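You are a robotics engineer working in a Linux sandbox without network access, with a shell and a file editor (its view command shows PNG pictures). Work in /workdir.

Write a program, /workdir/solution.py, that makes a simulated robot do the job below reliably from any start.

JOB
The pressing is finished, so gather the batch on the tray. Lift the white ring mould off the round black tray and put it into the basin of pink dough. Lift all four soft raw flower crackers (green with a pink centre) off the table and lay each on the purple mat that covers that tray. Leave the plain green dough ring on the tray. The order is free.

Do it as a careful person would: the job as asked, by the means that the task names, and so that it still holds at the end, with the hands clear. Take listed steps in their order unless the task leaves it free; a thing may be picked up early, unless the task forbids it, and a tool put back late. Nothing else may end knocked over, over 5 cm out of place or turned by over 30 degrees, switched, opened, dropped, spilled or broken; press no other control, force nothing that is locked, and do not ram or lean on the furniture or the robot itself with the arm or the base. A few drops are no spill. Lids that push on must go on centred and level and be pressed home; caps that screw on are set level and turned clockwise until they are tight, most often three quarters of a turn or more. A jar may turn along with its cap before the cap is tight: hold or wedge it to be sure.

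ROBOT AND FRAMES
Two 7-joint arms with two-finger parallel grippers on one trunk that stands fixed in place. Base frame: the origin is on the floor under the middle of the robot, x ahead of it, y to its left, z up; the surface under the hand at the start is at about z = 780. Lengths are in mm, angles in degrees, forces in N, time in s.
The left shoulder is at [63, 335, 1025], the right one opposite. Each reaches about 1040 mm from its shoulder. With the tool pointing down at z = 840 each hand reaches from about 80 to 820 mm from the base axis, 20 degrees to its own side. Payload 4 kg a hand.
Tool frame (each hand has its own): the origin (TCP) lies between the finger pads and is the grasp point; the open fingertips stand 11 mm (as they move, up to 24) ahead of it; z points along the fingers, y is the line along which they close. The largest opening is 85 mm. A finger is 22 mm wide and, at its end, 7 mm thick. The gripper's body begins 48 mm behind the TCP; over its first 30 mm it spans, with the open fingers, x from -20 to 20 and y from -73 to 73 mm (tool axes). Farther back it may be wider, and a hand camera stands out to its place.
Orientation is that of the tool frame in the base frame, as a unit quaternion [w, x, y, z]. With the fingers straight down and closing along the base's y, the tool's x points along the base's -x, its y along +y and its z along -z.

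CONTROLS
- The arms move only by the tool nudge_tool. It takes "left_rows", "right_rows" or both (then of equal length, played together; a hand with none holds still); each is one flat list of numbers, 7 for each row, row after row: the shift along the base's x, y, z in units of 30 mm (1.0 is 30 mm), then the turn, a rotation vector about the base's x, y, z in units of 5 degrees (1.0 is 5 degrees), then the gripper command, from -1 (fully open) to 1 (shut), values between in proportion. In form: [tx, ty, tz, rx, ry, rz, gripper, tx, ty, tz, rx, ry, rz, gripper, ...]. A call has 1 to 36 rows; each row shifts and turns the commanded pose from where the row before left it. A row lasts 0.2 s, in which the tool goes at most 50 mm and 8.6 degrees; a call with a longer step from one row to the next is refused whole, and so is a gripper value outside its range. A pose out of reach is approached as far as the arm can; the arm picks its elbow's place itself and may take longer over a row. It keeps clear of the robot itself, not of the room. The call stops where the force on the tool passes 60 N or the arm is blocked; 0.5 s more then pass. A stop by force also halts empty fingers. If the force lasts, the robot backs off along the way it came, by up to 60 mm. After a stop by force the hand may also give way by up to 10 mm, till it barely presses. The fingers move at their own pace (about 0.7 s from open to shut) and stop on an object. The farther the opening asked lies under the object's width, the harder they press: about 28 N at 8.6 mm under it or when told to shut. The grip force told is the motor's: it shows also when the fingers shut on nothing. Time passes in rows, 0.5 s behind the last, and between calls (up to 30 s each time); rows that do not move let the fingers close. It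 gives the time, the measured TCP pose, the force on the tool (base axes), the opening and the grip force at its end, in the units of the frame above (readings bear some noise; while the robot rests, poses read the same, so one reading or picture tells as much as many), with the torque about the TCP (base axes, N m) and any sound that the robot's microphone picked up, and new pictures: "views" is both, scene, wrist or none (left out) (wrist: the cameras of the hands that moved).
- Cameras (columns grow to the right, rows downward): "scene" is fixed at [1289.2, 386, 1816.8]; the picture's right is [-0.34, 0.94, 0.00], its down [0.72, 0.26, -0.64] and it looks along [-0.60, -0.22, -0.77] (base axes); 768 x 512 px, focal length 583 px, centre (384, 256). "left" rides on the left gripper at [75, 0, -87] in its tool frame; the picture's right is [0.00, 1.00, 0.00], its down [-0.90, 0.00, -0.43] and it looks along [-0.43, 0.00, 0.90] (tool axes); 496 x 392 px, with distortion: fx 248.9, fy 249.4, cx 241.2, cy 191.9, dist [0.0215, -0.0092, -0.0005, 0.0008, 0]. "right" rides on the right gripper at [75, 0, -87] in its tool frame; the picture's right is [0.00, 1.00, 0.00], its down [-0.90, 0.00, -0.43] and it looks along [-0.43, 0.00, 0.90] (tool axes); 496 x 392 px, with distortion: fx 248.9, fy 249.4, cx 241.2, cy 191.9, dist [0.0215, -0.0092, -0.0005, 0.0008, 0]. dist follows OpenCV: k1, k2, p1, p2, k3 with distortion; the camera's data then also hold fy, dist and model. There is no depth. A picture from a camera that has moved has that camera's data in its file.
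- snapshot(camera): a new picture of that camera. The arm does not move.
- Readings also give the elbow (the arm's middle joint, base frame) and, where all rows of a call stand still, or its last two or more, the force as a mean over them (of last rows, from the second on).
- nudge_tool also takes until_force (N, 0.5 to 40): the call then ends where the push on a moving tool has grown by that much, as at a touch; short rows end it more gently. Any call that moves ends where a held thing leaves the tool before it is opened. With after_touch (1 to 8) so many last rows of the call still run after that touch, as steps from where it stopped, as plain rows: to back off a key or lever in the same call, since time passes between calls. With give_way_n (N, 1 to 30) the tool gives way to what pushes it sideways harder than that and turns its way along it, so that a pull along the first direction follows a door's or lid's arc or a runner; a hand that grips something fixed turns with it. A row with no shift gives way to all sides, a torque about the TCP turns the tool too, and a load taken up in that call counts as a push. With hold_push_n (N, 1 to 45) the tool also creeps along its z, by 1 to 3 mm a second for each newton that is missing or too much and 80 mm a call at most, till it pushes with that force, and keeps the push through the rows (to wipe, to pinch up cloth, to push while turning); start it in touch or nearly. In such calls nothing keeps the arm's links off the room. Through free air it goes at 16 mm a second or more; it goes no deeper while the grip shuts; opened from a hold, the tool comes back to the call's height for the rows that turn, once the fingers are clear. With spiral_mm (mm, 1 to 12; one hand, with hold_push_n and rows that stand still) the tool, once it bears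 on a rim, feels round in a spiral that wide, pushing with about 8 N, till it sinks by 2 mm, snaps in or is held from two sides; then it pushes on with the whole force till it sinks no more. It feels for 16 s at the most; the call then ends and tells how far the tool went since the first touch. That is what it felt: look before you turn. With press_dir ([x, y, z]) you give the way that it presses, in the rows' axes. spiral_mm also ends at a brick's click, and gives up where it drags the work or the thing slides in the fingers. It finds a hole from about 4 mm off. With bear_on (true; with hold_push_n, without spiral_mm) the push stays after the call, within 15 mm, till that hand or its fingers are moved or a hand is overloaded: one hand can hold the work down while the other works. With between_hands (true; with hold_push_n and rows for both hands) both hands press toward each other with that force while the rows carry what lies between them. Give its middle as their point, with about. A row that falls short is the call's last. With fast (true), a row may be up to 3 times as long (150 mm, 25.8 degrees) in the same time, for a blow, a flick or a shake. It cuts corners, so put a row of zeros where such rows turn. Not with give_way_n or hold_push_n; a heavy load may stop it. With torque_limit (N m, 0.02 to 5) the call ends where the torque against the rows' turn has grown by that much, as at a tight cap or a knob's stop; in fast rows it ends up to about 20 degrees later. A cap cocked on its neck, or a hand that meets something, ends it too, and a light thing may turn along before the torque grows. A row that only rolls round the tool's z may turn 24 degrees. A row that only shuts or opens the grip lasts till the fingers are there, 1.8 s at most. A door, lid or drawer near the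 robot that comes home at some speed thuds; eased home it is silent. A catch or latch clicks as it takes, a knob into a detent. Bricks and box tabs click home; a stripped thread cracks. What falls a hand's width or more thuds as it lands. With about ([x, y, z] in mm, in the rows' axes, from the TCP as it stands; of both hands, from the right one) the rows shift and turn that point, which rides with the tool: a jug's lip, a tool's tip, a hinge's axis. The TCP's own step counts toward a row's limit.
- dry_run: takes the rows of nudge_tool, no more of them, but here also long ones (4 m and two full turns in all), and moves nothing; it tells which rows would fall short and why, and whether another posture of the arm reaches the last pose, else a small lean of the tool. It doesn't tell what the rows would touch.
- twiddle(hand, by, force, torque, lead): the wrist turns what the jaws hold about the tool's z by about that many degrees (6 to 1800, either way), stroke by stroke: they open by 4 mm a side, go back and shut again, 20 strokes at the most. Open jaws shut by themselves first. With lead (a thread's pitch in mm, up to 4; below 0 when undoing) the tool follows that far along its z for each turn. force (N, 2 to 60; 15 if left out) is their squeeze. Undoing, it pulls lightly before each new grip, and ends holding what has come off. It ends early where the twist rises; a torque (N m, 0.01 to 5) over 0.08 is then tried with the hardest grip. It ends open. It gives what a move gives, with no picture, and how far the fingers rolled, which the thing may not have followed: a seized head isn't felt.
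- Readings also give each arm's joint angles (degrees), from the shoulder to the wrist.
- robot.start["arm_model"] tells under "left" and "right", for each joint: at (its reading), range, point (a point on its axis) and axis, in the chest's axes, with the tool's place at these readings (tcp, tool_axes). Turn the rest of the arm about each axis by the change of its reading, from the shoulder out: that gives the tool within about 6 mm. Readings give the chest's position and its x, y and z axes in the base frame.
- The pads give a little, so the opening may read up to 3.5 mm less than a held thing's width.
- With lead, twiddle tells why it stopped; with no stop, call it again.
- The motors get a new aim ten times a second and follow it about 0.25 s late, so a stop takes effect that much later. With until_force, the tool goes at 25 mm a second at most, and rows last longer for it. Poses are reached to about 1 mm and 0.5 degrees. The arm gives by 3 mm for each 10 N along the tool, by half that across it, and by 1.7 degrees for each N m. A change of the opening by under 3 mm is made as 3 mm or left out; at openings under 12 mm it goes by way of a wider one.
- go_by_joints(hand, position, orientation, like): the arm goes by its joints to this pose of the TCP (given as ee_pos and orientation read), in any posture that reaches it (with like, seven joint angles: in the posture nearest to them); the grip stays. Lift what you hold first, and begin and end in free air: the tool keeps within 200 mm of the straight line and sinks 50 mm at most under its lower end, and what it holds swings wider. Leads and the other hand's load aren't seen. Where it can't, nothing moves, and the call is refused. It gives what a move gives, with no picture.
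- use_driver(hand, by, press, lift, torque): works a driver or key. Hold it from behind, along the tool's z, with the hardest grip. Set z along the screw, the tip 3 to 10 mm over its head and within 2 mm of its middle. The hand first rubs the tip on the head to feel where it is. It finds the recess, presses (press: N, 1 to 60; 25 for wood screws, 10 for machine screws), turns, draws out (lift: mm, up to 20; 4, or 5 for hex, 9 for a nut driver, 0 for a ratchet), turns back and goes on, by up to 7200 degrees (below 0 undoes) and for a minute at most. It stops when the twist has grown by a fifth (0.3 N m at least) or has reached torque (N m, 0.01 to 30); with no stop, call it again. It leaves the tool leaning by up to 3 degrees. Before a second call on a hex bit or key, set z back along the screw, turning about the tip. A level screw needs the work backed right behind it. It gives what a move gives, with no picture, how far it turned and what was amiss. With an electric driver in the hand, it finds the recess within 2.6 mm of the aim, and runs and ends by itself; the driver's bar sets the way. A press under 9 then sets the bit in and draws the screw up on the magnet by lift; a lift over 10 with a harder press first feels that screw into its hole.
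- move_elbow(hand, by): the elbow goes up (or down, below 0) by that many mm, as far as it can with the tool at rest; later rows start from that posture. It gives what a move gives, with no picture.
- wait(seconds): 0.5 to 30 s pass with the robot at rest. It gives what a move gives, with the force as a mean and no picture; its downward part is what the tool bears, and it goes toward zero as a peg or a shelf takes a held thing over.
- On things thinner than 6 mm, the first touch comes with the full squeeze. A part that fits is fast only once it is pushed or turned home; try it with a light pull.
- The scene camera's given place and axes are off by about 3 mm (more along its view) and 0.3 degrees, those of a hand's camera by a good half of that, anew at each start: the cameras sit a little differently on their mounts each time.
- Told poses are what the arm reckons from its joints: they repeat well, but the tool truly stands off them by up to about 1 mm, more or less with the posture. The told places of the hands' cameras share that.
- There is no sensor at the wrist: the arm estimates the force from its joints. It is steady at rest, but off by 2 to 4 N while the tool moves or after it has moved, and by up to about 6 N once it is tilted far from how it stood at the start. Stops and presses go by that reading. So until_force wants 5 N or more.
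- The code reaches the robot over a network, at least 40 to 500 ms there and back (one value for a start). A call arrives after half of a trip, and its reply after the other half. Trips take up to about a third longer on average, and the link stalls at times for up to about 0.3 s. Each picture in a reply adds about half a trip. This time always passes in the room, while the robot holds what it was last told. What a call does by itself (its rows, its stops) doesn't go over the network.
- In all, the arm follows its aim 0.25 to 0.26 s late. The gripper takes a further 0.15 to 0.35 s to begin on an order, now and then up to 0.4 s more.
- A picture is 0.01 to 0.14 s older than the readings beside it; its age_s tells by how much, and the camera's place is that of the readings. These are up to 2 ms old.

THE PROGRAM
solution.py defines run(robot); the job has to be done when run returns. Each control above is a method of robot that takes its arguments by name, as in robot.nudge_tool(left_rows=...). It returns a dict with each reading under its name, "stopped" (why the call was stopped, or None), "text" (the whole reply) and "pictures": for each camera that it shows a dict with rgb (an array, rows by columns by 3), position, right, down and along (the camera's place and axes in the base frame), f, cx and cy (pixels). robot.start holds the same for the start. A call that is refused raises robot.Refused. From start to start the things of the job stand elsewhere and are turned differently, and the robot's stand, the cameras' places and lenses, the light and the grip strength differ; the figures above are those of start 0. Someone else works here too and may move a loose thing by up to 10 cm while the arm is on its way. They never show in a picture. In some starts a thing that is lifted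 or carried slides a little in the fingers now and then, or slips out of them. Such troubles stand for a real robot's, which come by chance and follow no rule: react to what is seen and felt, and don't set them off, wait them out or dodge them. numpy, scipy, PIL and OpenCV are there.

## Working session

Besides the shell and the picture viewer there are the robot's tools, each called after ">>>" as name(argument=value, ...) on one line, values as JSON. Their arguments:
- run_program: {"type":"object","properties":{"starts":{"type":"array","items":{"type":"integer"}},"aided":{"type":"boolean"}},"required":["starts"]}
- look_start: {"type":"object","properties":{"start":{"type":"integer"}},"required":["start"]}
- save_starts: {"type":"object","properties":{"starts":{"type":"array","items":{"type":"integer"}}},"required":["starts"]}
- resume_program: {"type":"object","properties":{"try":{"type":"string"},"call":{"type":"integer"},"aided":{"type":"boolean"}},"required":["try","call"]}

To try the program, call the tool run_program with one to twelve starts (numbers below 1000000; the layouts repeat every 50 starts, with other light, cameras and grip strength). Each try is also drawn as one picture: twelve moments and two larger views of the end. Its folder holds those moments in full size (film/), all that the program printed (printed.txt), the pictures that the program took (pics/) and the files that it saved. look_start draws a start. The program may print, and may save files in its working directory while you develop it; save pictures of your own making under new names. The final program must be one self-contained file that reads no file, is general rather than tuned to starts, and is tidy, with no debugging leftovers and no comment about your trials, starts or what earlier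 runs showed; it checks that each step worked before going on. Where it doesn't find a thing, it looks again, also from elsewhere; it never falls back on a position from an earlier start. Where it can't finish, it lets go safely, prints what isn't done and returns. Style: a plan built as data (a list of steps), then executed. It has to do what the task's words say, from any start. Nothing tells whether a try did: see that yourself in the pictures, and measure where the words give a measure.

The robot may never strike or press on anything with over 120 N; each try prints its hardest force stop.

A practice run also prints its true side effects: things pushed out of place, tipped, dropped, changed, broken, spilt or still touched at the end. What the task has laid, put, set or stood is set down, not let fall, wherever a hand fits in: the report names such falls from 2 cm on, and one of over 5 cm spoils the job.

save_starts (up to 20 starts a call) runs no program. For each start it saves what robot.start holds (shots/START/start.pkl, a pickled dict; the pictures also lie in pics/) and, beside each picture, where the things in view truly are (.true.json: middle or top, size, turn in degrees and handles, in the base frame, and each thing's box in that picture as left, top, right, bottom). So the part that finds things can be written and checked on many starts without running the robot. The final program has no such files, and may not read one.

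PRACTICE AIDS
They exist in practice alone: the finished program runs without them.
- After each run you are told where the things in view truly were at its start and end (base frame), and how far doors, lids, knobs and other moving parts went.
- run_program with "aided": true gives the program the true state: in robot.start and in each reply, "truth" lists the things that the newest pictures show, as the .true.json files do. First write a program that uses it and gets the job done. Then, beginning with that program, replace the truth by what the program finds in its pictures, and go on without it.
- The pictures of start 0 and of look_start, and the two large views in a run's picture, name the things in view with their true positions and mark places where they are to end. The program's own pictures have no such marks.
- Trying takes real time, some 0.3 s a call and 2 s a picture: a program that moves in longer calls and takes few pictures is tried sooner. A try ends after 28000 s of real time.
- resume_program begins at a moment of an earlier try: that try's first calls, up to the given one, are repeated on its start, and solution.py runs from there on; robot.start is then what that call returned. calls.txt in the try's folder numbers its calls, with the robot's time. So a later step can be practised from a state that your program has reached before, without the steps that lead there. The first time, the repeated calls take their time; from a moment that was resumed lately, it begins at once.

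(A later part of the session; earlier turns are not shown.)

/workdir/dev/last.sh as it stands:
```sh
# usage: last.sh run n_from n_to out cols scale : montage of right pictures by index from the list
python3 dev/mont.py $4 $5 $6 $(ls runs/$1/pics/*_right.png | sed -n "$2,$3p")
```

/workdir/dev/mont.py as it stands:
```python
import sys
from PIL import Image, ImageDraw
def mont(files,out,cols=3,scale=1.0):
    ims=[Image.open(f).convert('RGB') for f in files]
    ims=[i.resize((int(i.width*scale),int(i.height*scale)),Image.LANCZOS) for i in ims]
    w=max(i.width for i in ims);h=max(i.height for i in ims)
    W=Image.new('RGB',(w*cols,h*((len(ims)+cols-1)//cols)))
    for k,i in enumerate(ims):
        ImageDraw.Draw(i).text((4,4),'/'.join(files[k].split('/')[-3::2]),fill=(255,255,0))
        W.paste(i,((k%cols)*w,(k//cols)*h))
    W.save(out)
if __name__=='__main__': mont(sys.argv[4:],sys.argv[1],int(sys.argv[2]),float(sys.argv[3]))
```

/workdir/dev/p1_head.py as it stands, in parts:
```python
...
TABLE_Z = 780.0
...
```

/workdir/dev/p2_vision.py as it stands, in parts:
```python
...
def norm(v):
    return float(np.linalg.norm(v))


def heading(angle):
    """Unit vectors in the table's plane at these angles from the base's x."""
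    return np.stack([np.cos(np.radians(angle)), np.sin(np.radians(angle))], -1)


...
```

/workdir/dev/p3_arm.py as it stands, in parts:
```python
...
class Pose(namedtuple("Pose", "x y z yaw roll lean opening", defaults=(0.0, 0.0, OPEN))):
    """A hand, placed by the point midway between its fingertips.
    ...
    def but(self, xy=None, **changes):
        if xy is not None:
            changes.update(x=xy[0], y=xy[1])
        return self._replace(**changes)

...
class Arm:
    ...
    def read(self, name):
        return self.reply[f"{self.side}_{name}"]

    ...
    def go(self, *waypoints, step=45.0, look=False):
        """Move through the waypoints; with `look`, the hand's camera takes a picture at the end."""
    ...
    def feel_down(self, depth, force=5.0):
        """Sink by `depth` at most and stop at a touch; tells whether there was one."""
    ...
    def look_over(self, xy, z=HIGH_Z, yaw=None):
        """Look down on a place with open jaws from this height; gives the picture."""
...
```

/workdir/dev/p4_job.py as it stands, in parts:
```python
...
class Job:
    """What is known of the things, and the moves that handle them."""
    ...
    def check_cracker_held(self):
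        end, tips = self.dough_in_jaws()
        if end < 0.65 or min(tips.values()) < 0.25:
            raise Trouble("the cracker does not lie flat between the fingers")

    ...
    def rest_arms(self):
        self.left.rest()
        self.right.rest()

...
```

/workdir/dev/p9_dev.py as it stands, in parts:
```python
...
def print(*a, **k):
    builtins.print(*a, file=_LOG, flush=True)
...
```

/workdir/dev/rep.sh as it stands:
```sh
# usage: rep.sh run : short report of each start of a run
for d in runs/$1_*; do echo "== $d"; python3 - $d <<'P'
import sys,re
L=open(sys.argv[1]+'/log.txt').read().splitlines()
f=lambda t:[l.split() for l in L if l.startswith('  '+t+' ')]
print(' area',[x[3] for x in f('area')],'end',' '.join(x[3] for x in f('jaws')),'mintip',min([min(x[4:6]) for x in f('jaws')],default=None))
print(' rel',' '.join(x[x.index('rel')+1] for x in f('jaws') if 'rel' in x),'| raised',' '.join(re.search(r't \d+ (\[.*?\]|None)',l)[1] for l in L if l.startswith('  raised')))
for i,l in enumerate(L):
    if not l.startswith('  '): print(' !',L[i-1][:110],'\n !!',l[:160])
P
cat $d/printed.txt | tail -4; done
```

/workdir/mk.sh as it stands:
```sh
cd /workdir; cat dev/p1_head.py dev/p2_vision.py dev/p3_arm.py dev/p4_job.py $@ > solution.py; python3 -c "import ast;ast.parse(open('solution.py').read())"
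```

>>> run_program(starts=[55,7,8,10,11,12,13,14], aided=true)

```text
start 55: the program ran to its end; ended at 285 s after 120 calls; force stops 0; side effects: none; picture: runs/021_start55/film.png
truly, at the start (base frame, mm): ring mould middle [579.0, 37.0, 844.0], turned -111.0 degrees; pink dough basin middle [784.0, 500.0, 863.0], turned -90.0 degrees; raw flower cracker middle [352.0, -285.0, 784.0]; round tray top top [449.0, 58.0, 832.0], turned -90.0 degrees; raw flower cracker middle [361.0, -399.0, 784.0]; raw flower cracker middle [485.0, -256.0, 785.0]; raw flower cracker middle [500.0, -399.0, 784.0]; net mat middle [440.0, 53.0, 836.0], its own corners [[301.0, 193.0, 835.0], [302.0, -85.0, 835.0], [562.0, -100.0, 835.0], [579.0, 191.0, 835.0]], 100% lying open; net mat middle [448.0, 58.0, 834.0], its own corners [[318.0, 207.0, 834.0], [296.0, -74.0, 834.0], [578.0, -92.0, 834.0], [583.0, 204.0, 834.0]], 100% lying open; net mat middle [453.0, 62.0, 833.0], its own corners [[311.0, 208.0, 833.0], [320.0, -94.0, 833.0], [595.0, -84.0, 833.0], [585.0, 216.0, 833.0]], 100% lying open; round footed tray middle [449.0, 58.0, 806.0], turned -90.0 degrees; green dough ring middle [437.0, 192.0, 839.0]
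truly, at the end (base frame, mm): ring mould middle [849.0, 543.0, 793.0], turned -108.0 degrees; pink dough basin middle [784.0, 500.0, 863.0], turned -90.0 degrees; raw flower cracker middle [534.0, 92.0, 841.0]; round tray top top [449.0, 58.0, 832.0], turned -90.0 degrees; raw flower cracker middle [495.0, -8.0, 840.0]; raw flower cracker middle [375.0, 92.0, 841.0]; raw flower cracker middle [400.0, -17.0, 841.0]; pink dough plunger middle [392.0, 459.0, 815.0], turned 16.0 degrees; pink dough press middle [388.0, 472.0, 813.0], turned 16.0 degrees; green dough paddle middle [366.0, 676.0, 932.0], turned 121.0 degrees; pink dough paddle middle [653.0, 487.0, 893.0], turned 30.0 degrees; bamboo stick middle [499.0, 451.0, 782.0], turned -86.0 degrees; packing strap offcut middle [562.0, 386.0, 780.0], its own corners [[465.0, 369.0, 780.0], [459.0, 352.0, 780.0], [664.0, 405.0, 780.0], [660.0, 419.0, 780.0]], 100% lying open; green dough ring middle [445.0, 189.0, 839.0]; green dough middle [486.0, 761.0, 844.0]

start 7: the program ran to its end; ended at 246 s after 109 calls; force stops 0; side effects: none; picture: runs/021_start7/film.png
truly, at the start (base frame, mm): ring mould middle [331.0, 29.0, 842.0], turned 68.0 degrees; pink dough basin middle [734.0, 500.0, 863.0], turned -90.0 degrees; raw flower cracker middle [302.0, -285.0, 784.0]; round tray top top [399.0, 58.0, 832.0], turned -90.0 degrees; raw flower cracker middle [311.0, -399.0, 784.0]; raw flower cracker middle [435.0, -256.0, 785.0]; raw flower cracker middle [450.0, -399.0, 784.0]; net mat middle [390.0, 53.0, 835.0], its own corners [[251.0, 192.0, 835.0], [252.0, -84.0, 835.0], [512.0, -101.0, 835.0], [529.0, 192.0, 835.0]], 100% lying open; net mat middle [398.0, 58.0, 834.0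], its own corners [[268.0, 207.0, 834.0], [246.0, -74.0, 834.0], [528.0, -92.0, 834.0], [533.0, 204.0, 834.0]], 100% lying open; net mat middle [403.0, 62.0, 833.0], its own corners [[261.0, 208.0, 833.0], [270.0, -94.0, 833.0], [545.0, -84.0, 833.0], [535.0, 216.0, 833.0]], 100% lying open; round footed tray middle [399.0, 58.0, 806.0], turned -90.0 degrees; green dough ring middle [386.0, 192.0, 839.0]
truly, at the end (base frame, mm): ring mould middle [794.0, 545.0, 793.0], turned 73.0 degrees; pink dough basin middle [734.0, 500.0, 863.0], turned -90.0 degrees; raw flower cracker middle [451.0, -15.0, 840.0]; round tray top top [399.0, 58.0, 832.0], turned -90.0 degrees; raw flower cracker middle [343.0, 1.0, 840.0]; raw flower cracker middle [328.0, 102.0, 841.0]; raw flower cracker middle [482.0, 100.0, 840.0]; pink dough plunger middle [342.0, 459.0, 815.0], turned 16.0 degrees; pink dough press middle [338.0, 472.0, 813.0], turned 16.0 degrees; green dough paddle middle [316.0, 676.0, 932.0], turned 121.0 degrees; pink dough paddle middle [603.0, 487.0, 893.0], turned 30.0 degrees; packing strap offcut middle [512.0, 386.0, 780.0], its own corners [[415.0, 369.0, 780.0], [409.0, 352.0, 780.0], [614.0, 405.0, 780.0], [610.0, 419.0, 780.0]], 100% lying open; green dough ring middle [387.0, 190.0, 839.0]; pink dough middle [674.0, 484.0, 806.0]; green dough middle [436.0, 761.0, 844.0]; green dough plunger middle [498.0, 829.0, 935.0], turned 103.0 degrees

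start 8: the program ran to its end; ended at 260 s after 109 calls; force stops 0; side effects: none; picture: runs/021_start8/film.png
truly, at the start (base frame, mm): ring mould middle [378.0, -79.0, 842.0], turned 174.0 degrees; pink dough basin middle [734.0, 450.0, 863.0], turned -90.0 degrees; raw flower cracker middle [302.0, -335.0, 784.0]; round tray top top [399.0, 8.0, 832.0], turned -90.0 degrees; raw flower cracker middle [311.0, -449.0, 784.0]; raw flower cracker middle [435.0, -306.0, 785.0]; raw flower cracker middle [450.0, -449.0, 784.0]; net mat middle [390.0, 3.0, 835.0], its own corners [[250.0, 143.0, 835.0], [252.0, -135.0, 835.0], [512.0, -151.0, 835.0], [529.0, 142.0, 835.0]], 100% lying open; net mat middle [398.0, 8.0, 834.0], its own corners [[268.0, 157.0, 834.0], [246.0, -124.0, 834.0], [528.0, -142.0, 834.0], [533.0, 154.0, 834.0]], 100% lying open; net mat middle [403.0, 12.0, 833.0], its own corners [[261.0, 158.0, 833.0], [270.0, -144.0, 833.0], [545.0, -134.0, 833.0], [535.0, 166.0, 833.0]], 100% lying open; green dough ring middle [386.0, 142.0, 839.0]; round footed tray middle [399.0, 8.0, 806.0], turned -90.0 degrees
truly, at the end (base frame, mm): ring mould middle [796.0, 495.0, 793.0], turned 173.0 degrees; pink dough basin middle [734.0, 450.0, 863.0], turned -90.0 degrees; raw flower cracker middle [339.0, -69.0, 841.0]; round tray top top [399.0, 8.0, 832.0], turned -90.0 degrees; raw flower cracker middle [443.0, -65.0, 840.0]; raw flower cracker middle [326.0, 50.0, 841.0]; raw flower cracker middle [491.0, 46.0, 840.0]; green dough paddle middle [316.0, 626.0, 932.0], turned 121.0 degrees; pink dough plunger middle [342.0, 409.0, 815.0], turned 16.0 degrees; pink dough press middle [338.0, 422.0, 813.0], turned 16.0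 degrees; pink dough paddle middle [603.0, 437.0, 893.0], turned 30.0 degrees; green dough middle [436.0, 711.0, 844.0]; green dough plunger middle [498.0, 779.0, 935.0], turned 103.0 degrees; green dough basin middle [426.0, 757.0, 863.0], turned -90.0 degrees; pink dough middle [674.0, 434.0, 806.0]; green dough ring middle [387.0, 141.0, 839.0]

start 10: the program ran to its end; ended at 232 s after 114 calls; force stops 0; side effects: none; picture: runs/021_start10/film.png
truly, at the start (base frame, mm): ring mould middle [437.0, -82.0, 843.0], turned -90.0 degrees; pink dough basin middle [784.0, 400.0, 863.0], turned -90.0 degrees; raw flower cracker middle [352.0, -385.0, 784.0]; round tray top top [449.0, -42.0, 832.0], turned -90.0 degrees; raw flower cracker middle [361.0, -499.0, 784.0]; raw flower cracker middle [485.0, -356.0, 785.0]; raw flower cracker middle [500.0, -499.0, 784.0]; green dough ring middle [436.0, 92.0, 839.0]; net mat middle [440.0, -47.0, 836.0], its own corners [[300.0, 93.0, 835.0], [303.0, -184.0, 835.0], [561.0, -200.0, 835.0], [579.0, 91.0, 835.0]], 100% lying open; net mat middle [448.0, -42.0, 834.0], its own corners [[318.0, 107.0, 834.0], [296.0, -174.0, 834.0], [578.0, -192.0, 834.0], [583.0, 104.0, 834.0]], 100% lying open; net mat middle [453.0, -38.0, 833.0], its own corners [[311.0, 108.0, 833.0], [320.0, -194.0, 833.0], [595.0, -184.0, 833.0], [585.0, 116.0, 833.0]], 100% lying open; round footed tray middle [449.0, -42.0, 806.0], turned -90.0 degrees
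truly, at the end (base frame, mm): ring mould middle [843.0, 443.0, 793.0], turned -92.0 degrees; pink dough basin middle [784.0, 400.0, 863.0], turned -90.0 degrees; raw flower cracker middle [532.0, -13.0, 841.0]; round tray top top [449.0, -42.0, 832.0], turned -90.0 degrees; raw flower cracker middle [510.0, -122.0, 840.0]; raw flower cracker middle [383.0, -1.0, 841.0]; raw flower cracker middle [389.0, -112.0, 841.0]; green dough paddle middle [366.0, 576.0, 932.0], turned 121.0 degrees; pink dough press middle [388.0, 372.0, 813.0], turned 16.0 degrees; pink dough plunger middle [392.0, 359.0, 815.0], turned 16.0 degrees; pink dough paddle middle [653.0, 387.0, 893.0], turned 30.0 degrees; green dough middle [486.0, 661.0, 844.0]; bamboo stick middle [499.0, 351.0, 782.0], turned -86.0 degrees; green dough basin middle [476.0, 707.0, 863.0], turned -90.0 degrees; green dough plunger middle [548.0, 729.0, 935.0], turned 103.0 degrees; green dough press middle [377.0, 793.0, 909.0], turned 49.0 degrees

start 11: the program ran to its end; ended at 368 s after 156 calls; force stops 0; side effects: none; picture: runs/021_start11/film.png
truly, at the start (base frame, mm): ring mould middle [448.0, 57.0, 842.0], turned -66.0 degrees; pink dough basin middle [733.0, 500.0, 863.0], turned -90.0 degrees; raw flower cracker middle [302.0, -285.0, 784.0]; round tray top top [399.0, 58.0, 832.0], turned -90.0 degrees; raw flower cracker middle [311.0, -399.0, 784.0]; raw flower cracker middle [435.0, -256.0, 785.0]; raw flower cracker middle [450.0, -399.0, 784.0]; net mat middle [390.0, 53.0, 835.0], its own corners [[250.0, 193.0, 835.0], [252.0, -85.0, 835.0], [513.0, -100.0, 835.0], [529.0, 192.0, 835.0]], 100% lying open; net mat middle [398.0, 58.0, 834.0], its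 own corners [[268.0, 207.0, 834.0], [246.0, -74.0, 834.0], [528.0, -92.0, 834.0], [532.0, 204.0, 834.0]], 100% lying open; net mat middle [403.0, 62.0, 833.0], its own corners [[261.0, 208.0, 833.0], [270.0, -94.0, 833.0], [545.0, -84.0, 833.0], [535.0, 216.0, 833.0]], 100% lying open; round footed tray middle [399.0, 58.0, 806.0], turned -90.0 degrees; green dough ring middle [386.0, 192.0, 839.0]
truly, at the end (base frame, mm): ring mould middle [795.0, 545.0, 793.0], turned -60.0 degrees; pink dough basin middle [733.0, 500.0, 863.0], turned -90.0 degrees; raw flower cracker middle [346.0, -17.0, 841.0]; round tray top top [399.0, 58.0, 832.0], turned -90.0 degrees; raw flower cracker middle [457.0, -7.0, 840.0]; raw flower cracker middle [324.0, 103.0, 841.0]; raw flower cracker middle [480.0, 98.0, 840.0]; pink dough plunger middle [342.0, 459.0, 815.0], turned 16.0 degrees; pink dough press middle [338.0, 473.0, 813.0], turned 16.0 degrees; green dough paddle middle [316.0, 676.0, 932.0], turned 121.0 degrees; pink dough paddle middle [603.0, 487.0, 893.0], turned 30.0 degrees; bamboo stick middle [449.0, 451.0, 782.0], turned -86.0 degrees; packing strap offcut middle [512.0, 386.0, 780.0], its own corners [[415.0, 369.0, 780.0], [409.0, 352.0, 780.0], [614.0, 405.0, 780.0], [610.0, 419.0, 780.0]], 100% lying open; green dough ring middle [386.0, 193.0, 839.0]; pink dough middle [674.0, 484.0, 806.0]; green dough middle [436.0, 761.0, 844.0]

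start 12: the program ran to its end; ended at 215 s after 109 calls; force stops 0; side effects: none; picture: runs/021_start12/film.png
truly, at the start (base frame, mm): ring mould middle [458.0, 11.0, 842.0], turned -94.0 degrees; pink dough basin middle [733.0, 500.0, 863.0], turned -90.0 degrees; raw flower cracker middle [302.0, -285.0, 784.0]; round tray top top [399.0, 58.0, 832.0], turned -90.0 degrees; raw flower cracker middle [311.0, -399.0, 784.0]; raw flower cracker middle [435.0, -256.0, 785.0]; raw flower cracker middle [450.0, -399.0, 784.0]; net mat middle [390.0, 53.0, 835.0], its own corners [[250.0, 193.0, 835.0], [252.0, -85.0, 835.0], [512.0, -100.0, 835.0], [529.0, 191.0, 835.0]], 100% lying open; net mat middle [398.0, 58.0, 834.0], its own corners [[268.0, 207.0, 834.0], [246.0, -74.0, 834.0], [528.0, -92.0, 834.0], [533.0, 204.0, 834.0]], 100% lying open; net mat middle [403.0, 62.0, 833.0], its own corners [[261.0, 208.0, 833.0], [270.0, -94.0, 833.0], [545.0, -84.0, 833.0], [535.0, 216.0, 833.0]], 100% lying open; round footed tray middle [399.0, 58.0, 806.0], turned -90.0 degrees; green dough ring middle [386.0, 192.0, 839.0]
truly, at the end (base frame, mm): ring mould middle [798.0, 545.0, 793.0], turned -93.0 degrees; pink dough basin middle [733.0, 500.0, 863.0], turned -90.0 degrees; raw flower cracker middle [335.0, -25.0, 841.0]; round tray top top [399.0, 58.0, 832.0], turned -90.0 degrees; raw flower cracker middle [449.0, -6.0, 840.0]; raw flower cracker middle [312.0, 97.0, 841.0]; raw flower cracker middle [469.0, 94.0, 841.0]; pink dough plunger middle [342.0, 459.0, 815.0], turned 16.0 degrees; pink dough press middle [338.0, 473.0, 813.0], turned 16.0 degrees; green dough paddle middle [316.0, 676.0, 932.0], turned 121.0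 degrees; pink dough paddle middle [602.0, 487.0, 893.0], turned 30.0 degrees; bamboo stick middle [449.0, 451.0, 782.0], turned -86.0 degrees; packing strap offcut middle [512.0, 386.0, 780.0], its own corners [[415.0, 369.0, 780.0], [409.0, 352.0, 780.0], [614.0, 405.0, 780.0], [610.0, 419.0, 780.0]], 100% lying open; green dough ring middle [390.0, 188.0, 839.0]; pink dough middle [674.0, 484.0, 806.0]; green dough middle [436.0, 761.0, 844.0]

start 13: the program ran to its end; ended at 223 s after 109 calls; force stops 0; side effects: none; picture: runs/021_start13/film.png
truly, at the start (base frame, mm): ring mould middle [339.0, -122.0, 843.0], turned 83.0 degrees; pink dough basin middle [734.0, 400.0, 863.0], turned -90.0 degrees; raw flower cracker middle [302.0, -385.0, 784.0]; round tray top top [399.0, -42.0, 832.0], turned -90.0 degrees; raw flower cracker middle [311.0, -499.0, 784.0]; raw flower cracker middle [435.0, -356.0, 785.0]; raw flower cracker middle [450.0, -499.0, 784.0]; net mat middle [398.0, -42.0, 834.0], its own corners [[268.0, 107.0, 834.0], [246.0, -174.0, 834.0], [528.0, -192.0, 834.0], [533.0, 104.0, 834.0]], 100% lying open; net mat middle [390.0, -47.0, 835.0], its own corners [[250.0, 93.0, 835.0], [253.0, -185.0, 835.0], [512.0, -201.0, 835.0], [529.0, 92.0, 835.0]], 100% lying open; net mat middle [403.0, -38.0, 833.0], its own corners [[261.0, 108.0, 833.0], [270.0, -194.0, 833.0], [545.0, -184.0, 833.0], [535.0, 116.0, 833.0]], 100% lying open; round footed tray middle [399.0, -42.0, 806.0], turned -90.0 degrees; green dough ring middle [386.0, 92.0, 839.0]
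truly, at the end (base frame, mm): ring mould middle [795.0, 445.0, 793.0], turned 81.0 degrees; pink dough basin middle [734.0, 400.0, 863.0], turned -90.0 degrees; raw flower cracker middle [342.0, -124.0, 840.0]; round tray top top [399.0, -42.0, 832.0], turned -90.0 degrees; raw flower cracker middle [454.0, -109.0, 840.0]; raw flower cracker middle [310.0, 7.0, 841.0]; raw flower cracker middle [484.0, -2.0, 841.0]; green dough paddle middle [316.0, 576.0, 932.0], turned 121.0 degrees; pink dough paddle middle [603.0, 387.0, 893.0], turned 30.0 degrees; pink dough press middle [338.0, 372.0, 813.0], turned 16.0 degrees; pink dough plunger middle [342.0, 359.0, 815.0], turned 16.0 degrees; green dough middle [436.0, 661.0, 844.0]; green dough plunger middle [498.0, 729.0, 935.0], turned 103.0 degrees; green dough basin middle [426.0, 707.0, 863.0], turned -90.0 degrees; green dough press middle [327.0, 793.0, 909.0], turned 49.0 degrees; packing strap offcut middle [512.0, 286.0, 780.0], its own corners [[415.0, 269.0, 780.0], [409.0, 252.0, 780.0], [614.0, 305.0, 780.0], [610.0, 319.0, 780.0]], 100% lying open

start 14: the program ran to its end; ended at 223 s after 109 calls; force stops 0; side effects: none; picture: runs/021_start14/film.png
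truly, at the start (base frame, mm): ring mould middle [447.0, -8.0, 842.0], turned -64.0 degrees; pink dough basin middle [734.0, 450.0, 863.0], turned -90.0 degrees; raw flower cracker middle [302.0, -335.0, 784.0]; round tray top top [399.0, 8.0, 832.0], turned -90.0 degrees; raw flower cracker middle [311.0, -449.0, 784.0]; raw flower cracker middle [435.0, -306.0, 785.0]; raw flower cracker middle [450.0, -449.0, 784.0]; net mat middle [390.0, 3.0, 835.0], its own corners [[250.0, 143.0, 835.0], [252.0, -135.0, 835.0], [512.0, -151.0, 835.0], [529.0, 142.0, 835.0]], 100% lying open; net mat middle [398.0, 8.0, 834.0], its own corners [[268.0, 157.0, 834.0], [246.0, -124.0, 834.0], [528.0, -142.0, 834.0], [533.0, 154.0, 834.0]], 100% lying open; net mat middle [403.0, 12.0, 833.0], its own corners [[261.0, 158.0, 833.0], [270.0, -144.0, 833.0], [545.0, -134.0, 833.0], [535.0, 166.0, 833.0]], 100% lying open; round footed tray middle [399.0, 8.0, 806.0], turned -90.0 degrees; green dough ring middle [386.0, 142.0, 839.0]
truly, at the end (base frame, mm): ring mould middle [795.0, 492.0, 793.0], turned -61.0 degrees; pink dough basin middle [734.0, 450.0, 863.0], turned -90.0 degrees; raw flower cracker middle [333.0, -64.0, 840.0]; round tray top top [399.0, 8.0, 832.0], turned -90.0 degrees; raw flower cracker middle [452.0, -54.0, 840.0]; raw flower cracker middle [323.0, 51.0, 841.0]; raw flower cracker middle [478.0, 48.0, 840.0]; green dough paddle middle [316.0, 626.0, 932.0], turned 121.0 degrees; pink dough plunger middle [342.0, 409.0, 815.0], turned 16.0 degrees; pink dough press middle [338.0, 422.0, 813.0], turned 16.0 degrees; pink dough paddle middle [603.0, 437.0, 893.0], turned 30.0 degrees; packing strap offcut middle [512.0, 336.0, 780.0], its own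 corners [[415.0, 319.0, 780.0], [409.0, 302.0, 780.0], [614.0, 355.0, 780.0], [610.0, 369.0, 780.0]], 100% lying open; green dough middle [436.0, 711.0, 844.0]; green dough plunger middle [498.0, 779.0, 935.0], turned 103.0 degrees; green dough basin middle [426.0, 757.0, 863.0], turned -90.0 degrees; pink dough middle [674.0, 434.0, 806.0]
```

```bash
cd /workdir; sh dev/rep.sh 021
```

```text
== runs/021_start10
 area ['0.04'] end 1.00 1.00 0.98 0.98 1.00 1.00 1.00 0.98 0.98 1.00 1.00 1.00 mintip 0.55
 rel 5.4 1.4 -3.0 5.4 -1.6 -2.8 6.6 6.7 7.2 5.4 5.4 4.9 | raised [0.8 0.1] [1.1 0.5] [1.  0.9] [20.7  6.2] [ 0.2 11. ]
== runs/021_start11
 area ['0.04'] end 1.00 1.00 1.00 1.00 0.99 0.98 1.00 1.00 0.98 0.27 0.29 0.26 1.00 1.00 0.99 mintip 0.56
 rel 5.5 1.6 -3.6 6.4 6.6 6.2 6.4 4.2 3.5 23.4 22.4 22.7 10.4 11.6 10.8 | raised [1.3 3.6] [1.9 2.4] [1.3 1.7] [ 0.5 11.9] [0.4 0.9]
 !   jaws     t 224 0.27 1.00 0.59 ; w 57.7 gf 1.8 Fz 5.5 tipz 779.6 | z 803 top 818 rel 23.4 d 9 -1 
 !! cracker 4 lies on the mat: the cracker does not lie flat between the fingers
 !   pushed   t 284  ; w 29.7 gf 0.1 Fz -0.5 tipz 810.0 | z 793 top 810 rel -17.0 d -48 2 
 !! cracker 4 lies on the mat: the cracker is no longer where it was
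== runs/021_start12
 area ['0.04'] end 1.00 1.00 1.00 1.00 1.00 0.99 1.00 1.00 1.00 0.95 0.98 0.97 mintip 0.51
 rel 5.2 1.7 -5.1 6.2 4.1 4.9 6.2 5.9 5.5 5.2 -1.1 -3.2 | raised [0.5 1.2] [0.1 1.7] [0.4 2.1] [0.2 1.3]
== runs/021_start13
 area ['0.00'] end 1.00 1.00 1.00 1.00 0.99 1.00 1.00 1.00 1.00 1.00 1.00 1.00 mintip 0.70
 rel 4.8 2.8 -3.2 7.8 6.1 6.5 7.1 6.1 5.8 9.9 9.2 9.0 | raised [0.7 4.9] [0.9 6. ] [1.  1.3] [0.7 1. ]
== runs/021_start14
 area ['0.02'] end 1.00 1.00 1.00 1.00 0.99 0.98 1.00 1.00 1.00 0.87 0.68 0.65 mintip 0.71
 rel 5.7 0.6 -3.1 7.3 7.4 6.9 6.1 5.9 5.7 8.0 8.8 9.2 | raised [2.  2.8] [1.  1.1] [0.3 0.8] [0.3 2.7]
== runs/021_start55
 area ['0.49', '0.07'] end 1.00 1.00 0.98 0.99 1.00 1.00 1.00 1.00 0.99 1.00 1.00 1.00 mintip 0.53
 rel 5.6 1.7 -4.0 5.2 -1.4 -3.6 6.3 5.6 5.6 6.4 5.8 4.8 | raised [0.3 2.3] [1.2 1.4] [6.1 7.2] [ 0.5 17.4] [0.9 2.6]
== runs/021_start7
 area ['0.00'] end 1.00 1.00 1.00 1.00 1.00 1.00 0.94 0.83 0.78 1.00 1.00 1.00 mintip 0.55
 rel 5.2 3.4 -1.8 6.4 6.9 6.9 8.2 8.6 8.4 6.3 6.0 6.2 | raised [1.8 0.9] [2.9 4.9] [0.6 2.7] [1.5 0.6]
== runs/021_start8
 area ['0.04'] end 1.00 1.00 1.00 1.00 0.99 0.99 1.00 1.00 0.97 0.96 0.99 0.99 mintip 0.55
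 rel 5.1 3.0 -3.4 7.2 7.0 6.4 6.5 4.5 2.3 5.3 -3.0 -5.4 | raised [1.6 3.5] [2.2 2.8] [0.1 2. ] [1.4 2.6]
```

```bash
cd /workdir && grep -n -A45 "tray     t 20" runs/021_start11/log.txt | tail -44 | cut -c1-170; ls runs/021_start11/pics/*_right.png | wc -l; sh dev/last.sh 021_start11 41 64 v/a.png 6 0.53
```

```text
49:  tray     t 204  [402.  60.] laid 3 on [[-84.0, 36.0], [-6.0, 122.0], [66.0, -70.0], [76.0, 36.0]] | err [3. 2.]
50-  felt     t 219 1 779.39 87.33 270.00 [10.0, 25.7, -0.4, 137.9, -1.8, 20.2, 81.2]
51-  level    t 222  ; w 85.1 gf 2.1 Fz 7.3 tipz 779.9 | z 805 top 825 rel 25.1 d 4 -13
52-  jaws     t 224 0.27 1.00 0.59 ; w 57.7 gf 1.8 Fz 5.5 tipz 779.6 | z 803 top 818 rel 23.4 d 9 -1
53-cracker 4 lies on the mat: the cracker does not lie flat between the fingers
54-  jaws     t 226 0.29 0.99 0.59 ; w 57.7 gf 1.4 Fz 5.3 tipz 779.6 | z 802 top 818 rel 22.4 d 9 -1
55-  jaws     t 227 0.26 1.00 0.56 ; w 58.5 gf 2.4 Fz 8.1 tipz 779.3 | z 802 top 818 rel 22.7 d 8 -0
56-  down     t 230  ; w 57.1 gf 0.1 Fz 1.7 tipz 781.9 | z 803 top 820 rel 21.1 d 9 0
57-  open     t 232  ; w 85.1 gf 0.1 Fz 1.0 tipz 782.6 | z 797 top 814 rel 14.4 d 10 -10
58-  strip    t 232 -4.57 37.93 ; w 85.1 gf 0.1 Fz 1.0 tipz 782.6 | z 797 top 814 rel 14.4 d 10 -10
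59-  pressed  t 238  ; w 38.4 gf 0.9 Fz 8.1 tipz 789.1 | z 786 top 792 rel -3.1 d 10 17
60-  drawn    t 241  ; w 86.0 gf 1.8 Fz 5.5 tipz 797.3 | z 785 top 791 rel -12.3 d 11 39
61-  raised   t 245 [ 0.5 11.9] ; w 84.8 gf 0.0 Fz -1.9 tipz 828.7 | z 785 top 792 rel -43.7 d 11 40
62-  tray     t 260  [402.  60.] laid 3 on [[-84.0, 40.0], [-10.0, 124.0], [64.0, -68.0], [74.0, 38.0]] | err [3. 2.]
63-  push     t 280 784.04 [ 290.2 -283.6] ; w 29.7 gf 0.2 Fz 2.3 tipz 784.0 | z 785 top 792 rel 1.0 d -65 7
64-  pushed   t 284  ; w 29.7 gf 0.1 Fz -0.5 tipz 810.0 | z 793 top 810 rel -17.0 d -48 2
65-cracker 4 lies on the mat: the cracker is no longer where it was
66-  tray     t 296  [402.  60.] laid 3 on [[-82.0, 38.0], [-4.0, 124.0], [68.0, -70.0], [78.0, 38.0]] | err [3. 2.]
67-  push     t 314 783.90 [ 263.3 -273.6] ; w 29.7 gf 0.0 Fz 3.3 tipz 783.9 | z 785 top 792 rel 1.1 d -67 5
68-  pushed   t 319  ; w 29.7 gf 0.1 Fz -0.8 tipz 810.0 | z 785 top 792 rel -25.0 d -52 2
69-  felt     t 329 1 779.49 84.84 120.00 [15.0, 23.7, 0.8, 143.9, -9.8, 8.7, -64.7]
70-  level    t 332  ; w 85.1 gf 0.7 Fz 5.2 tipz 779.9 | z 785 top 793 rel 5.1 d -7 3
71-  jaws     t 334 1.00 0.99 0.89 ; w 58.0 gf 2.0 Fz 3.6 tipz 779.6 | z 790 top 803 rel 10.4 d -7 -2
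72-  jaws     t 337 1.00 0.99 0.89 ; w 57.1 gf 0.1 Fz -0.9 tipz 861.4 | z 873 top 886 rel 11.6 d -7 -1
73-  jaws     t 339 0.99 0.99 0.94 ; w 57.1 gf 0.9 Fz 0.6 tipz 861.2 | z 872 top 885 rel 10.8 d -8 -2
74-  down     t 342  ; w 57.1 gf 0.2 Fz 3.2 tipz 838.4 | z 850 top 863 rel 11.6 d -8 -1
75-  open     t 345  ; w 85.1 gf 0.1 Fz 3.1 tipz 839.6 | z 842 top 850 rel 2.4 d -6 4
76-  strip    t 345 8.69 33.81 ; w 85.1 gf 0.1 Fz 3.1 tipz 839.6 | z 842 top 850 rel 2.4 d -6 4
77-  pressed  t 351  ; w 33.6 gf 0.0 Fz 3.8 tipz 845.9 | z 841 top 848 rel -4.9 d -6 -21
78-  drawn    t 354  ; w 85.1 gf 0.7 Fz 2.6 tipz 854.7 | z 841 top 848 rel -13.7 d -6 -46
79-  raised   t 358 [0.4 0.9] ; w 85.1 gf 0.1 Fz -1.1 tipz 884.5 | z 841 top 849 rel -43.5 d -5 -46
80-  tray     t 363  [402.  60.] laid 4 on [[-56.0, -78.0], [-4.0, 124.0], [-82.0, 38.0], [68.0, -70.0], [78.0, 38.0]] | err [3. 2.]
68
```

View /workdir/v/a.png

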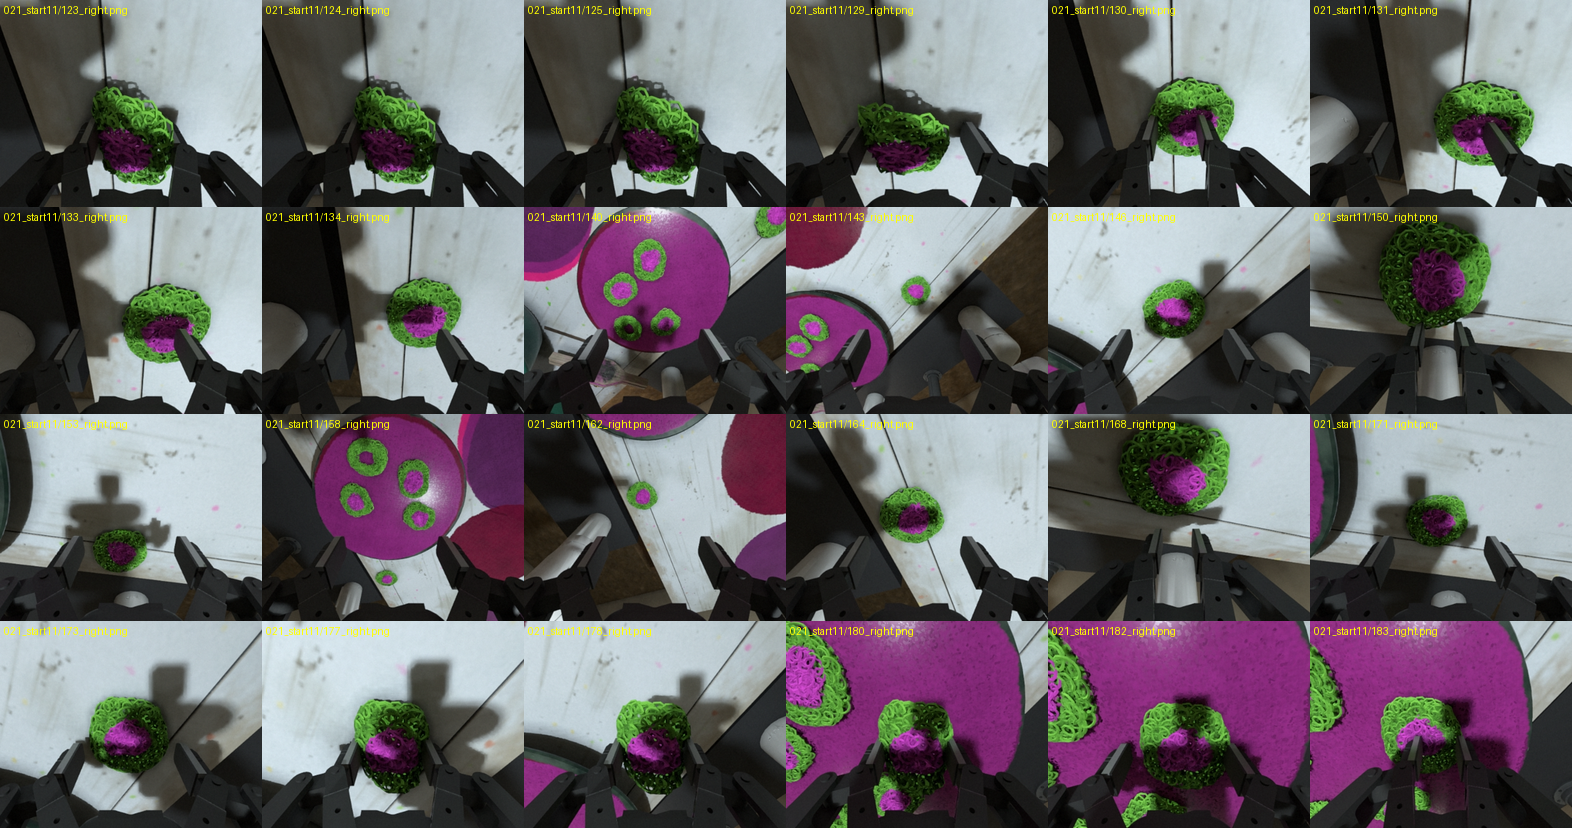

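```bash
cd /workdir && sed -i 's/if end < 0.65 or/if end < 0.5 or/' dev/p4_job.py && cat > dev/p8_exp.py <<'E'


def run(robot):
    job = Job(robot); arm = job.right
    job.rest_arms()
    seed = int(abs(robot.start["left_ee_pos"][0]) * 10); rng = np.random.default_rng(seed)
    def near(xy):
        T = [t for t in arm.reply["truth"] if t["name"] == "raw flower cracker"]
        return min(T, key=lambda t: norm(np.array(t["centre"][:2]) - xy))
    arm.look_over(np.array([380.0, -350.0]), yaw=180)
    P = [np.array(t["centre"][:2]) for t in arm.reply["truth"] if t["name"] == "raw flower cracker"]
    P.sort(key=lambda p: -p[0])
    for rep in range(2):
      for i in range(4):
        for method in ("lean", "back") if (i + rep) % 2 else ("back", "lean"):
            xy = P[i]
            out = rng.uniform(-15, 15)
            if method == "lean":
                behind = Pose(*(xy - heading(out) * 65), TABLE_Z + 14, out + 180, lean=22.0, opening=30.0)
            else:
                s = rng.choice([-1, 1])
                behind = Pose(*(xy - heading(out) * 62), TABLE_Z + 12, out + 180 + s * 80, roll=-22.0 * s, opening=0.0)
            try:
                arm.go(arm.pose.but(z=TABLE_Z + 70), behind.but(z=TABLE_Z + 70), behind, step=30)
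                arm.feel_down(16)
                low = arm.pose.but(z=arm.pose.z + 0.8)
                end = low.but(low.xy + heading(out) * 26)
                arm.go(low, end, step=6); t1 = near(xy); f = arm.read("wrist_force")
                arm.go(end.but(end.xy - 15 * heading(out)), step=6); t2 = near(xy)
                arm.go(arm.pose.but(z=TABLE_Z + 30), step=6, look=True); t3 = near(xy)
                P[i] = np.array(t3["centre"][:2])
                print(method, i, "z %.1f" % low.z, "pushed %.0f" % ((np.array(t1["centre"][:2]) - xy) @ heading(out)), "gap %.0f" % ((np.array(t1["centre"][:2]) - end.xy) @ heading(out)), f, t1["top_z"], "came back %.0f" % norm(np.subtract(t2["centre"], t1["centre"])), "top", t3["top_z"])
            except Trouble as e:
                print(method, e)
E
sh mk.sh dev/p9_dev.py dev/p8_exp.py
```

```text
(no output)
```

>>> run_program(starts=[4,54], aided=true)

```text
start 4: the program ran to its end; ended at 193 s after 84 calls; force stops 0; side effects: none; picture: runs/022_start4/film.png
truly, at the start (base frame, mm): ring mould middle [244.0, 35.0, 842.0], turned 169.0 degrees; pink dough basin middle [684.0, 500.0, 863.0], turned -90.0 degrees; raw flower cracker middle [252.0, -285.0, 784.0]; round tray top top [349.0, 58.0, 832.0], turned -90.0 degrees; raw flower cracker middle [261.0, -399.0, 784.0]; raw flower cracker middle [385.0, -256.0, 785.0]; raw flower cracker middle [400.0, -399.0, 784.0]; net mat middle [348.0, 58.0, 834.0], its own corners [[218.0, 207.0, 834.0], [196.0, -74.0, 834.0], [478.0, -92.0, 834.0], [483.0, 204.0, 834.0]], 100% lying open; net mat middle [353.0, 62.0, 833.0], its own corners [[211.0, 208.0, 833.0], [220.0, -94.0, 833.0], [495.0, -84.0, 833.0], [485.0, 216.0, 833.0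]], 100% lying open; net mat middle [340.0, 53.0, 835.0], its own corners [[200.0, 193.0, 835.0], [202.0, -85.0, 835.0], [462.0, -101.0, 835.0], [479.0, 192.0, 835.0]], 100% lying open; round footed tray middle [349.0, 58.0, 806.0], turned -90.0 degrees; green dough ring middle [336.0, 192.0, 839.0]
truly, at the end (base frame, mm): ring mould middle [244.0, 35.0, 842.0], turned 169.0 degrees; pink dough basin middle [684.0, 500.0, 863.0], turned -90.0 degrees; raw flower cracker middle [292.0, -292.0, 784.0]; round tray top top [349.0, 58.0, 832.0], turned -90.0 degrees; raw flower cracker middle [269.0, -400.0, 784.0]; raw flower cracker middle [409.0, -257.0, 785.0]; raw flower cracker middle [332.0, -305.0, 789.0]; pink dough paddle middle [552.0, 487.0, 893.0], turned 29.0 degrees; pink dough plunger middle [292.0, 459.0, 815.0], turned 16.0 degrees; pink dough press middle [288.0, 472.0, 813.0], turned 16.0 degrees; green dough paddle middle [266.0, 676.0, 932.0], turned 121.0 degrees; bamboo stick middle [399.0, 451.0, 782.0], turned -86.0 degrees; net mat middle [340.0, 53.0, 835.0], its own corners [[200.0, 193.0, 835.0], [202.0, -85.0, 835.0], [462.0, -101.0, 835.0], [479.0, 192.0, 835.0]], 100% lying open; net mat middle [348.0, 58.0, 834.0], its own corners [[218.0, 207.0, 834.0], [196.0, -74.0, 834.0], [478.0, -92.0, 834.0], [483.0, 204.0, 834.0]], 100% lying open; round footed tray middle [349.0, 58.0, 806.0], turned -90.0 degrees; packing strap offcut middle [462.0, 386.0, 780.0], its own corners [[365.0, 369.0, 780.0], [359.0, 352.0, 780.0], [564.0, 405.0, 780.0], [560.0, 419.0, 780.0]], 100% lying open

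start 54: the program ran to its end; ended at 175 s after 80 calls; force stops 0; side effects: none; picture: runs/022_start54/film.png
truly, at the start (base frame, mm): ring mould middle [244.0, 35.0, 842.0], turned 169.0 degrees; pink dough basin middle [684.0, 500.0, 863.0], turned -90.0 degrees; raw flower cracker middle [252.0, -285.0, 784.0]; round tray top top [349.0, 58.0, 832.0], turned -90.0 degrees; raw flower cracker middle [261.0, -399.0, 784.0]; raw flower cracker middle [385.0, -256.0, 785.0]; raw flower cracker middle [400.0, -399.0, 784.0]; net mat middle [348.0, 58.0, 834.0], its own corners [[218.0, 207.0, 834.0], [196.0, -74.0, 834.0], [478.0, -92.0, 834.0], [483.0, 204.0, 834.0]], 100% lying open; net mat middle [353.0, 62.0, 833.0], its own corners [[211.0, 208.0, 833.0], [220.0, -94.0, 833.0], [495.0, -84.0, 833.0], [485.0, 216.0, 833.0]], 100% lying open; net mat middle [340.0, 53.0, 835.0], its own corners [[200.0, 193.0, 835.0], [202.0, -85.0, 835.0], [462.0, -101.0, 835.0], [479.0, 192.0, 835.0]], 100% lying open; round footed tray middle [349.0, 58.0, 806.0], turned -90.0 degrees; green dough ring middle [336.0, 192.0, 839.0]
truly, at the end (base frame, mm): ring mould middle [244.0, 35.0, 842.0], turned 169.0 degrees; pink dough basin middle [684.0, 500.0, 863.0], turned -90.0 degrees; raw flower cracker middle [278.0, -286.0, 784.0]; round tray top top [349.0, 58.0, 832.0], turned -90.0 degrees; raw flower cracker middle [269.0, -399.0, 784.0]; raw flower cracker middle [429.0, -254.0, 785.0]; raw flower cracker middle [441.0, -395.0, 784.0]; pink dough paddle middle [552.0, 487.0, 893.0], turned 29.0 degrees; pink dough plunger middle [292.0, 459.0, 815.0], turned 16.0 degrees; pink dough press middle [288.0, 472.0, 813.0], turned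 16.0 degrees; green dough paddle middle [266.0, 676.0, 932.0], turned 121.0 degrees; bamboo stick middle [399.0, 451.0, 782.0], turned -86.0 degrees; packing strap offcut middle [462.0, 386.0, 780.0], its own corners [[365.0, 369.0, 780.0], [359.0, 352.0, 780.0], [564.0, 405.0, 780.0], [560.0, 419.0, 780.0]], 100% lying open; net mat middle [340.0, 53.0, 835.0], its own corners [[200.0, 193.0, 835.0], [202.0, -85.0, 835.0], [462.0, -101.0, 835.0], [479.0, 192.0, 835.0]], 100% lying open; net mat middle [348.0, 58.0, 834.0], its own corners [[218.0, 207.0, 834.0], [196.0, -74.0, 834.0], [478.0, -92.0, 834.0], [483.0, 204.0, 834.0]], 100% lying open; round footed tray middle [349.0, 58.0, 806.0], turned -90.0 degrees
```

```bash
cd /workdir && cat runs/022_*/log.txt | sort | cut -c1-150
```

```text
back 0 z 781.6 pushed 13 gap 49 [-2.2, 0.3, 1.2] 793.0 came back 0 top 793.0
back 0 z 781.6 pushed 14 gap 50 [0.3, 0.2, 0.4] 793.0 came back 1 top 793.0
back 0 z 781.7 pushed 15 gap 51 [-0.7, -0.7, 0.4] 793.0 came back 0 top 793.0
back 0 z 781.8 pushed 12 gap 48 [-0.9, 1.0, 1.6] 803.0 came back 1 top 803.0
back 1 z 781.7 pushed 13 gap 49 [-1.6, -1.0, 0.5] 802.0 came back 1 top 803.0
back 1 z 781.8 pushed 12 gap 48 [0.5, 1.7, 0.9] 792.0 came back 0 top 792.0
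back 1 z 781.8 pushed 15 gap 51 [-0.7, -0.1, 2.1] 792.0 came back 0 top 792.0
back 1 z 788.3 pushed -5 gap 31 [-0.1, 0.5, 0.9] 802.0 came back 1 top 801.0
back 2 z 781.8 pushed 4 gap 40 [0.3, 0.6, 0.6] 793.0 came back 0 top 793.0
back 2 z 781.9 pushed 3 gap 39 [-0.5, 0.6, 4.1] 793.0 came back 0 top 793.0
back 2 z 781.9 pushed 5 gap 41 [-0.3, 0.1, 0.9] 793.0 came back 1 top 793.0
back 2 z 782.0 pushed 5 gap 41 [-2.5, 0.2, 1.6] 793.0 came back 0 top 793.0
back 3 z 781.8 pushed 11 gap 47 [-0.9, 0.2, 0.5] 793.0 came back 1 top 792.0
back 3 z 781.9 pushed 11 gap 47 [-1.5, -0.3, 0.6] 793.0 came back 1 top 792.0
back 3 z 781.9 pushed 13 gap 49 [0.7, 0.9, -0.1] 793.0 came back 0 top 792.0
back the right hand fell short of its goal
lean 0 z 784.4 pushed -37 gap 2 [-0.2, 0.8, -0.4] 801.0 came back 0 top 801.0
lean 0 z 784.5 pushed 7 gap 46 [0.5, 0.5, 2.4] 793.0 came back 1 top 793.0
lean 0 z 784.5 pushed 9 gap 48 [-1.1, 0.3, 1.5] 793.0 came back 6 top 810.0
lean 0 z 784.6 pushed 7 gap 46 [-1.2, -0.3, 1.3] 793.0 came back 1 top 793.0
lean 1 z 784.5 pushed 9 gap 48 [-0.9, 1.0, 1.4] 792.0 came back 0 top 792.0
lean 1 z 784.6 pushed 9 gap 48 [-1.0, -0.2, -0.5] 805.0 came back 7 top 810.0
lean 1 z 784.7 pushed 9 gap 48 [-1.7, 1.4, 2.4] 792.0 came back 1 top 792.0
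lean 1 z 786.1 pushed 5 gap 44 [-2.1, 0.9, 1.7] 807.0 came back 11 top 811.0
lean 2 z 784.5 pushed 0 gap 39 [-1.2, 0.6, 2.6] 793.0 came back 1 top 793.0
lean 2 z 784.5 pushed 1 gap 40 [-1.2, -0.4, 0.2] 793.0 came back 1 top 793.0
lean 2 z 784.6 pushed 1 gap 40 [-0.7, -0.8, -0.6] 793.0 came back 1 top 793.0
lean 2 z 784.8 pushed 0 gap 39 [-0.8, 0.8, 1.4] 793.0 came back 0 top 793.0
lean 3 z 784.6 pushed 8 gap 47 [-2.4, 1.1, 1.0] 793.0 came back 0 top 793.0
lean 3 z 784.6 pushed 9 gap 48 [-0.5, -0.1, 1.2] 793.0 came back 0 top 792.0
lean 3 z 784.6 pushed 9 gap 48 [0.5, 0.7, -0.1] 793.0 came back 0 top 792.0
lean 3 z 784.7 pushed 7 gap 46 [-0.4, -0.2, 2.0] 793.0 came back 0 top 792.0
```

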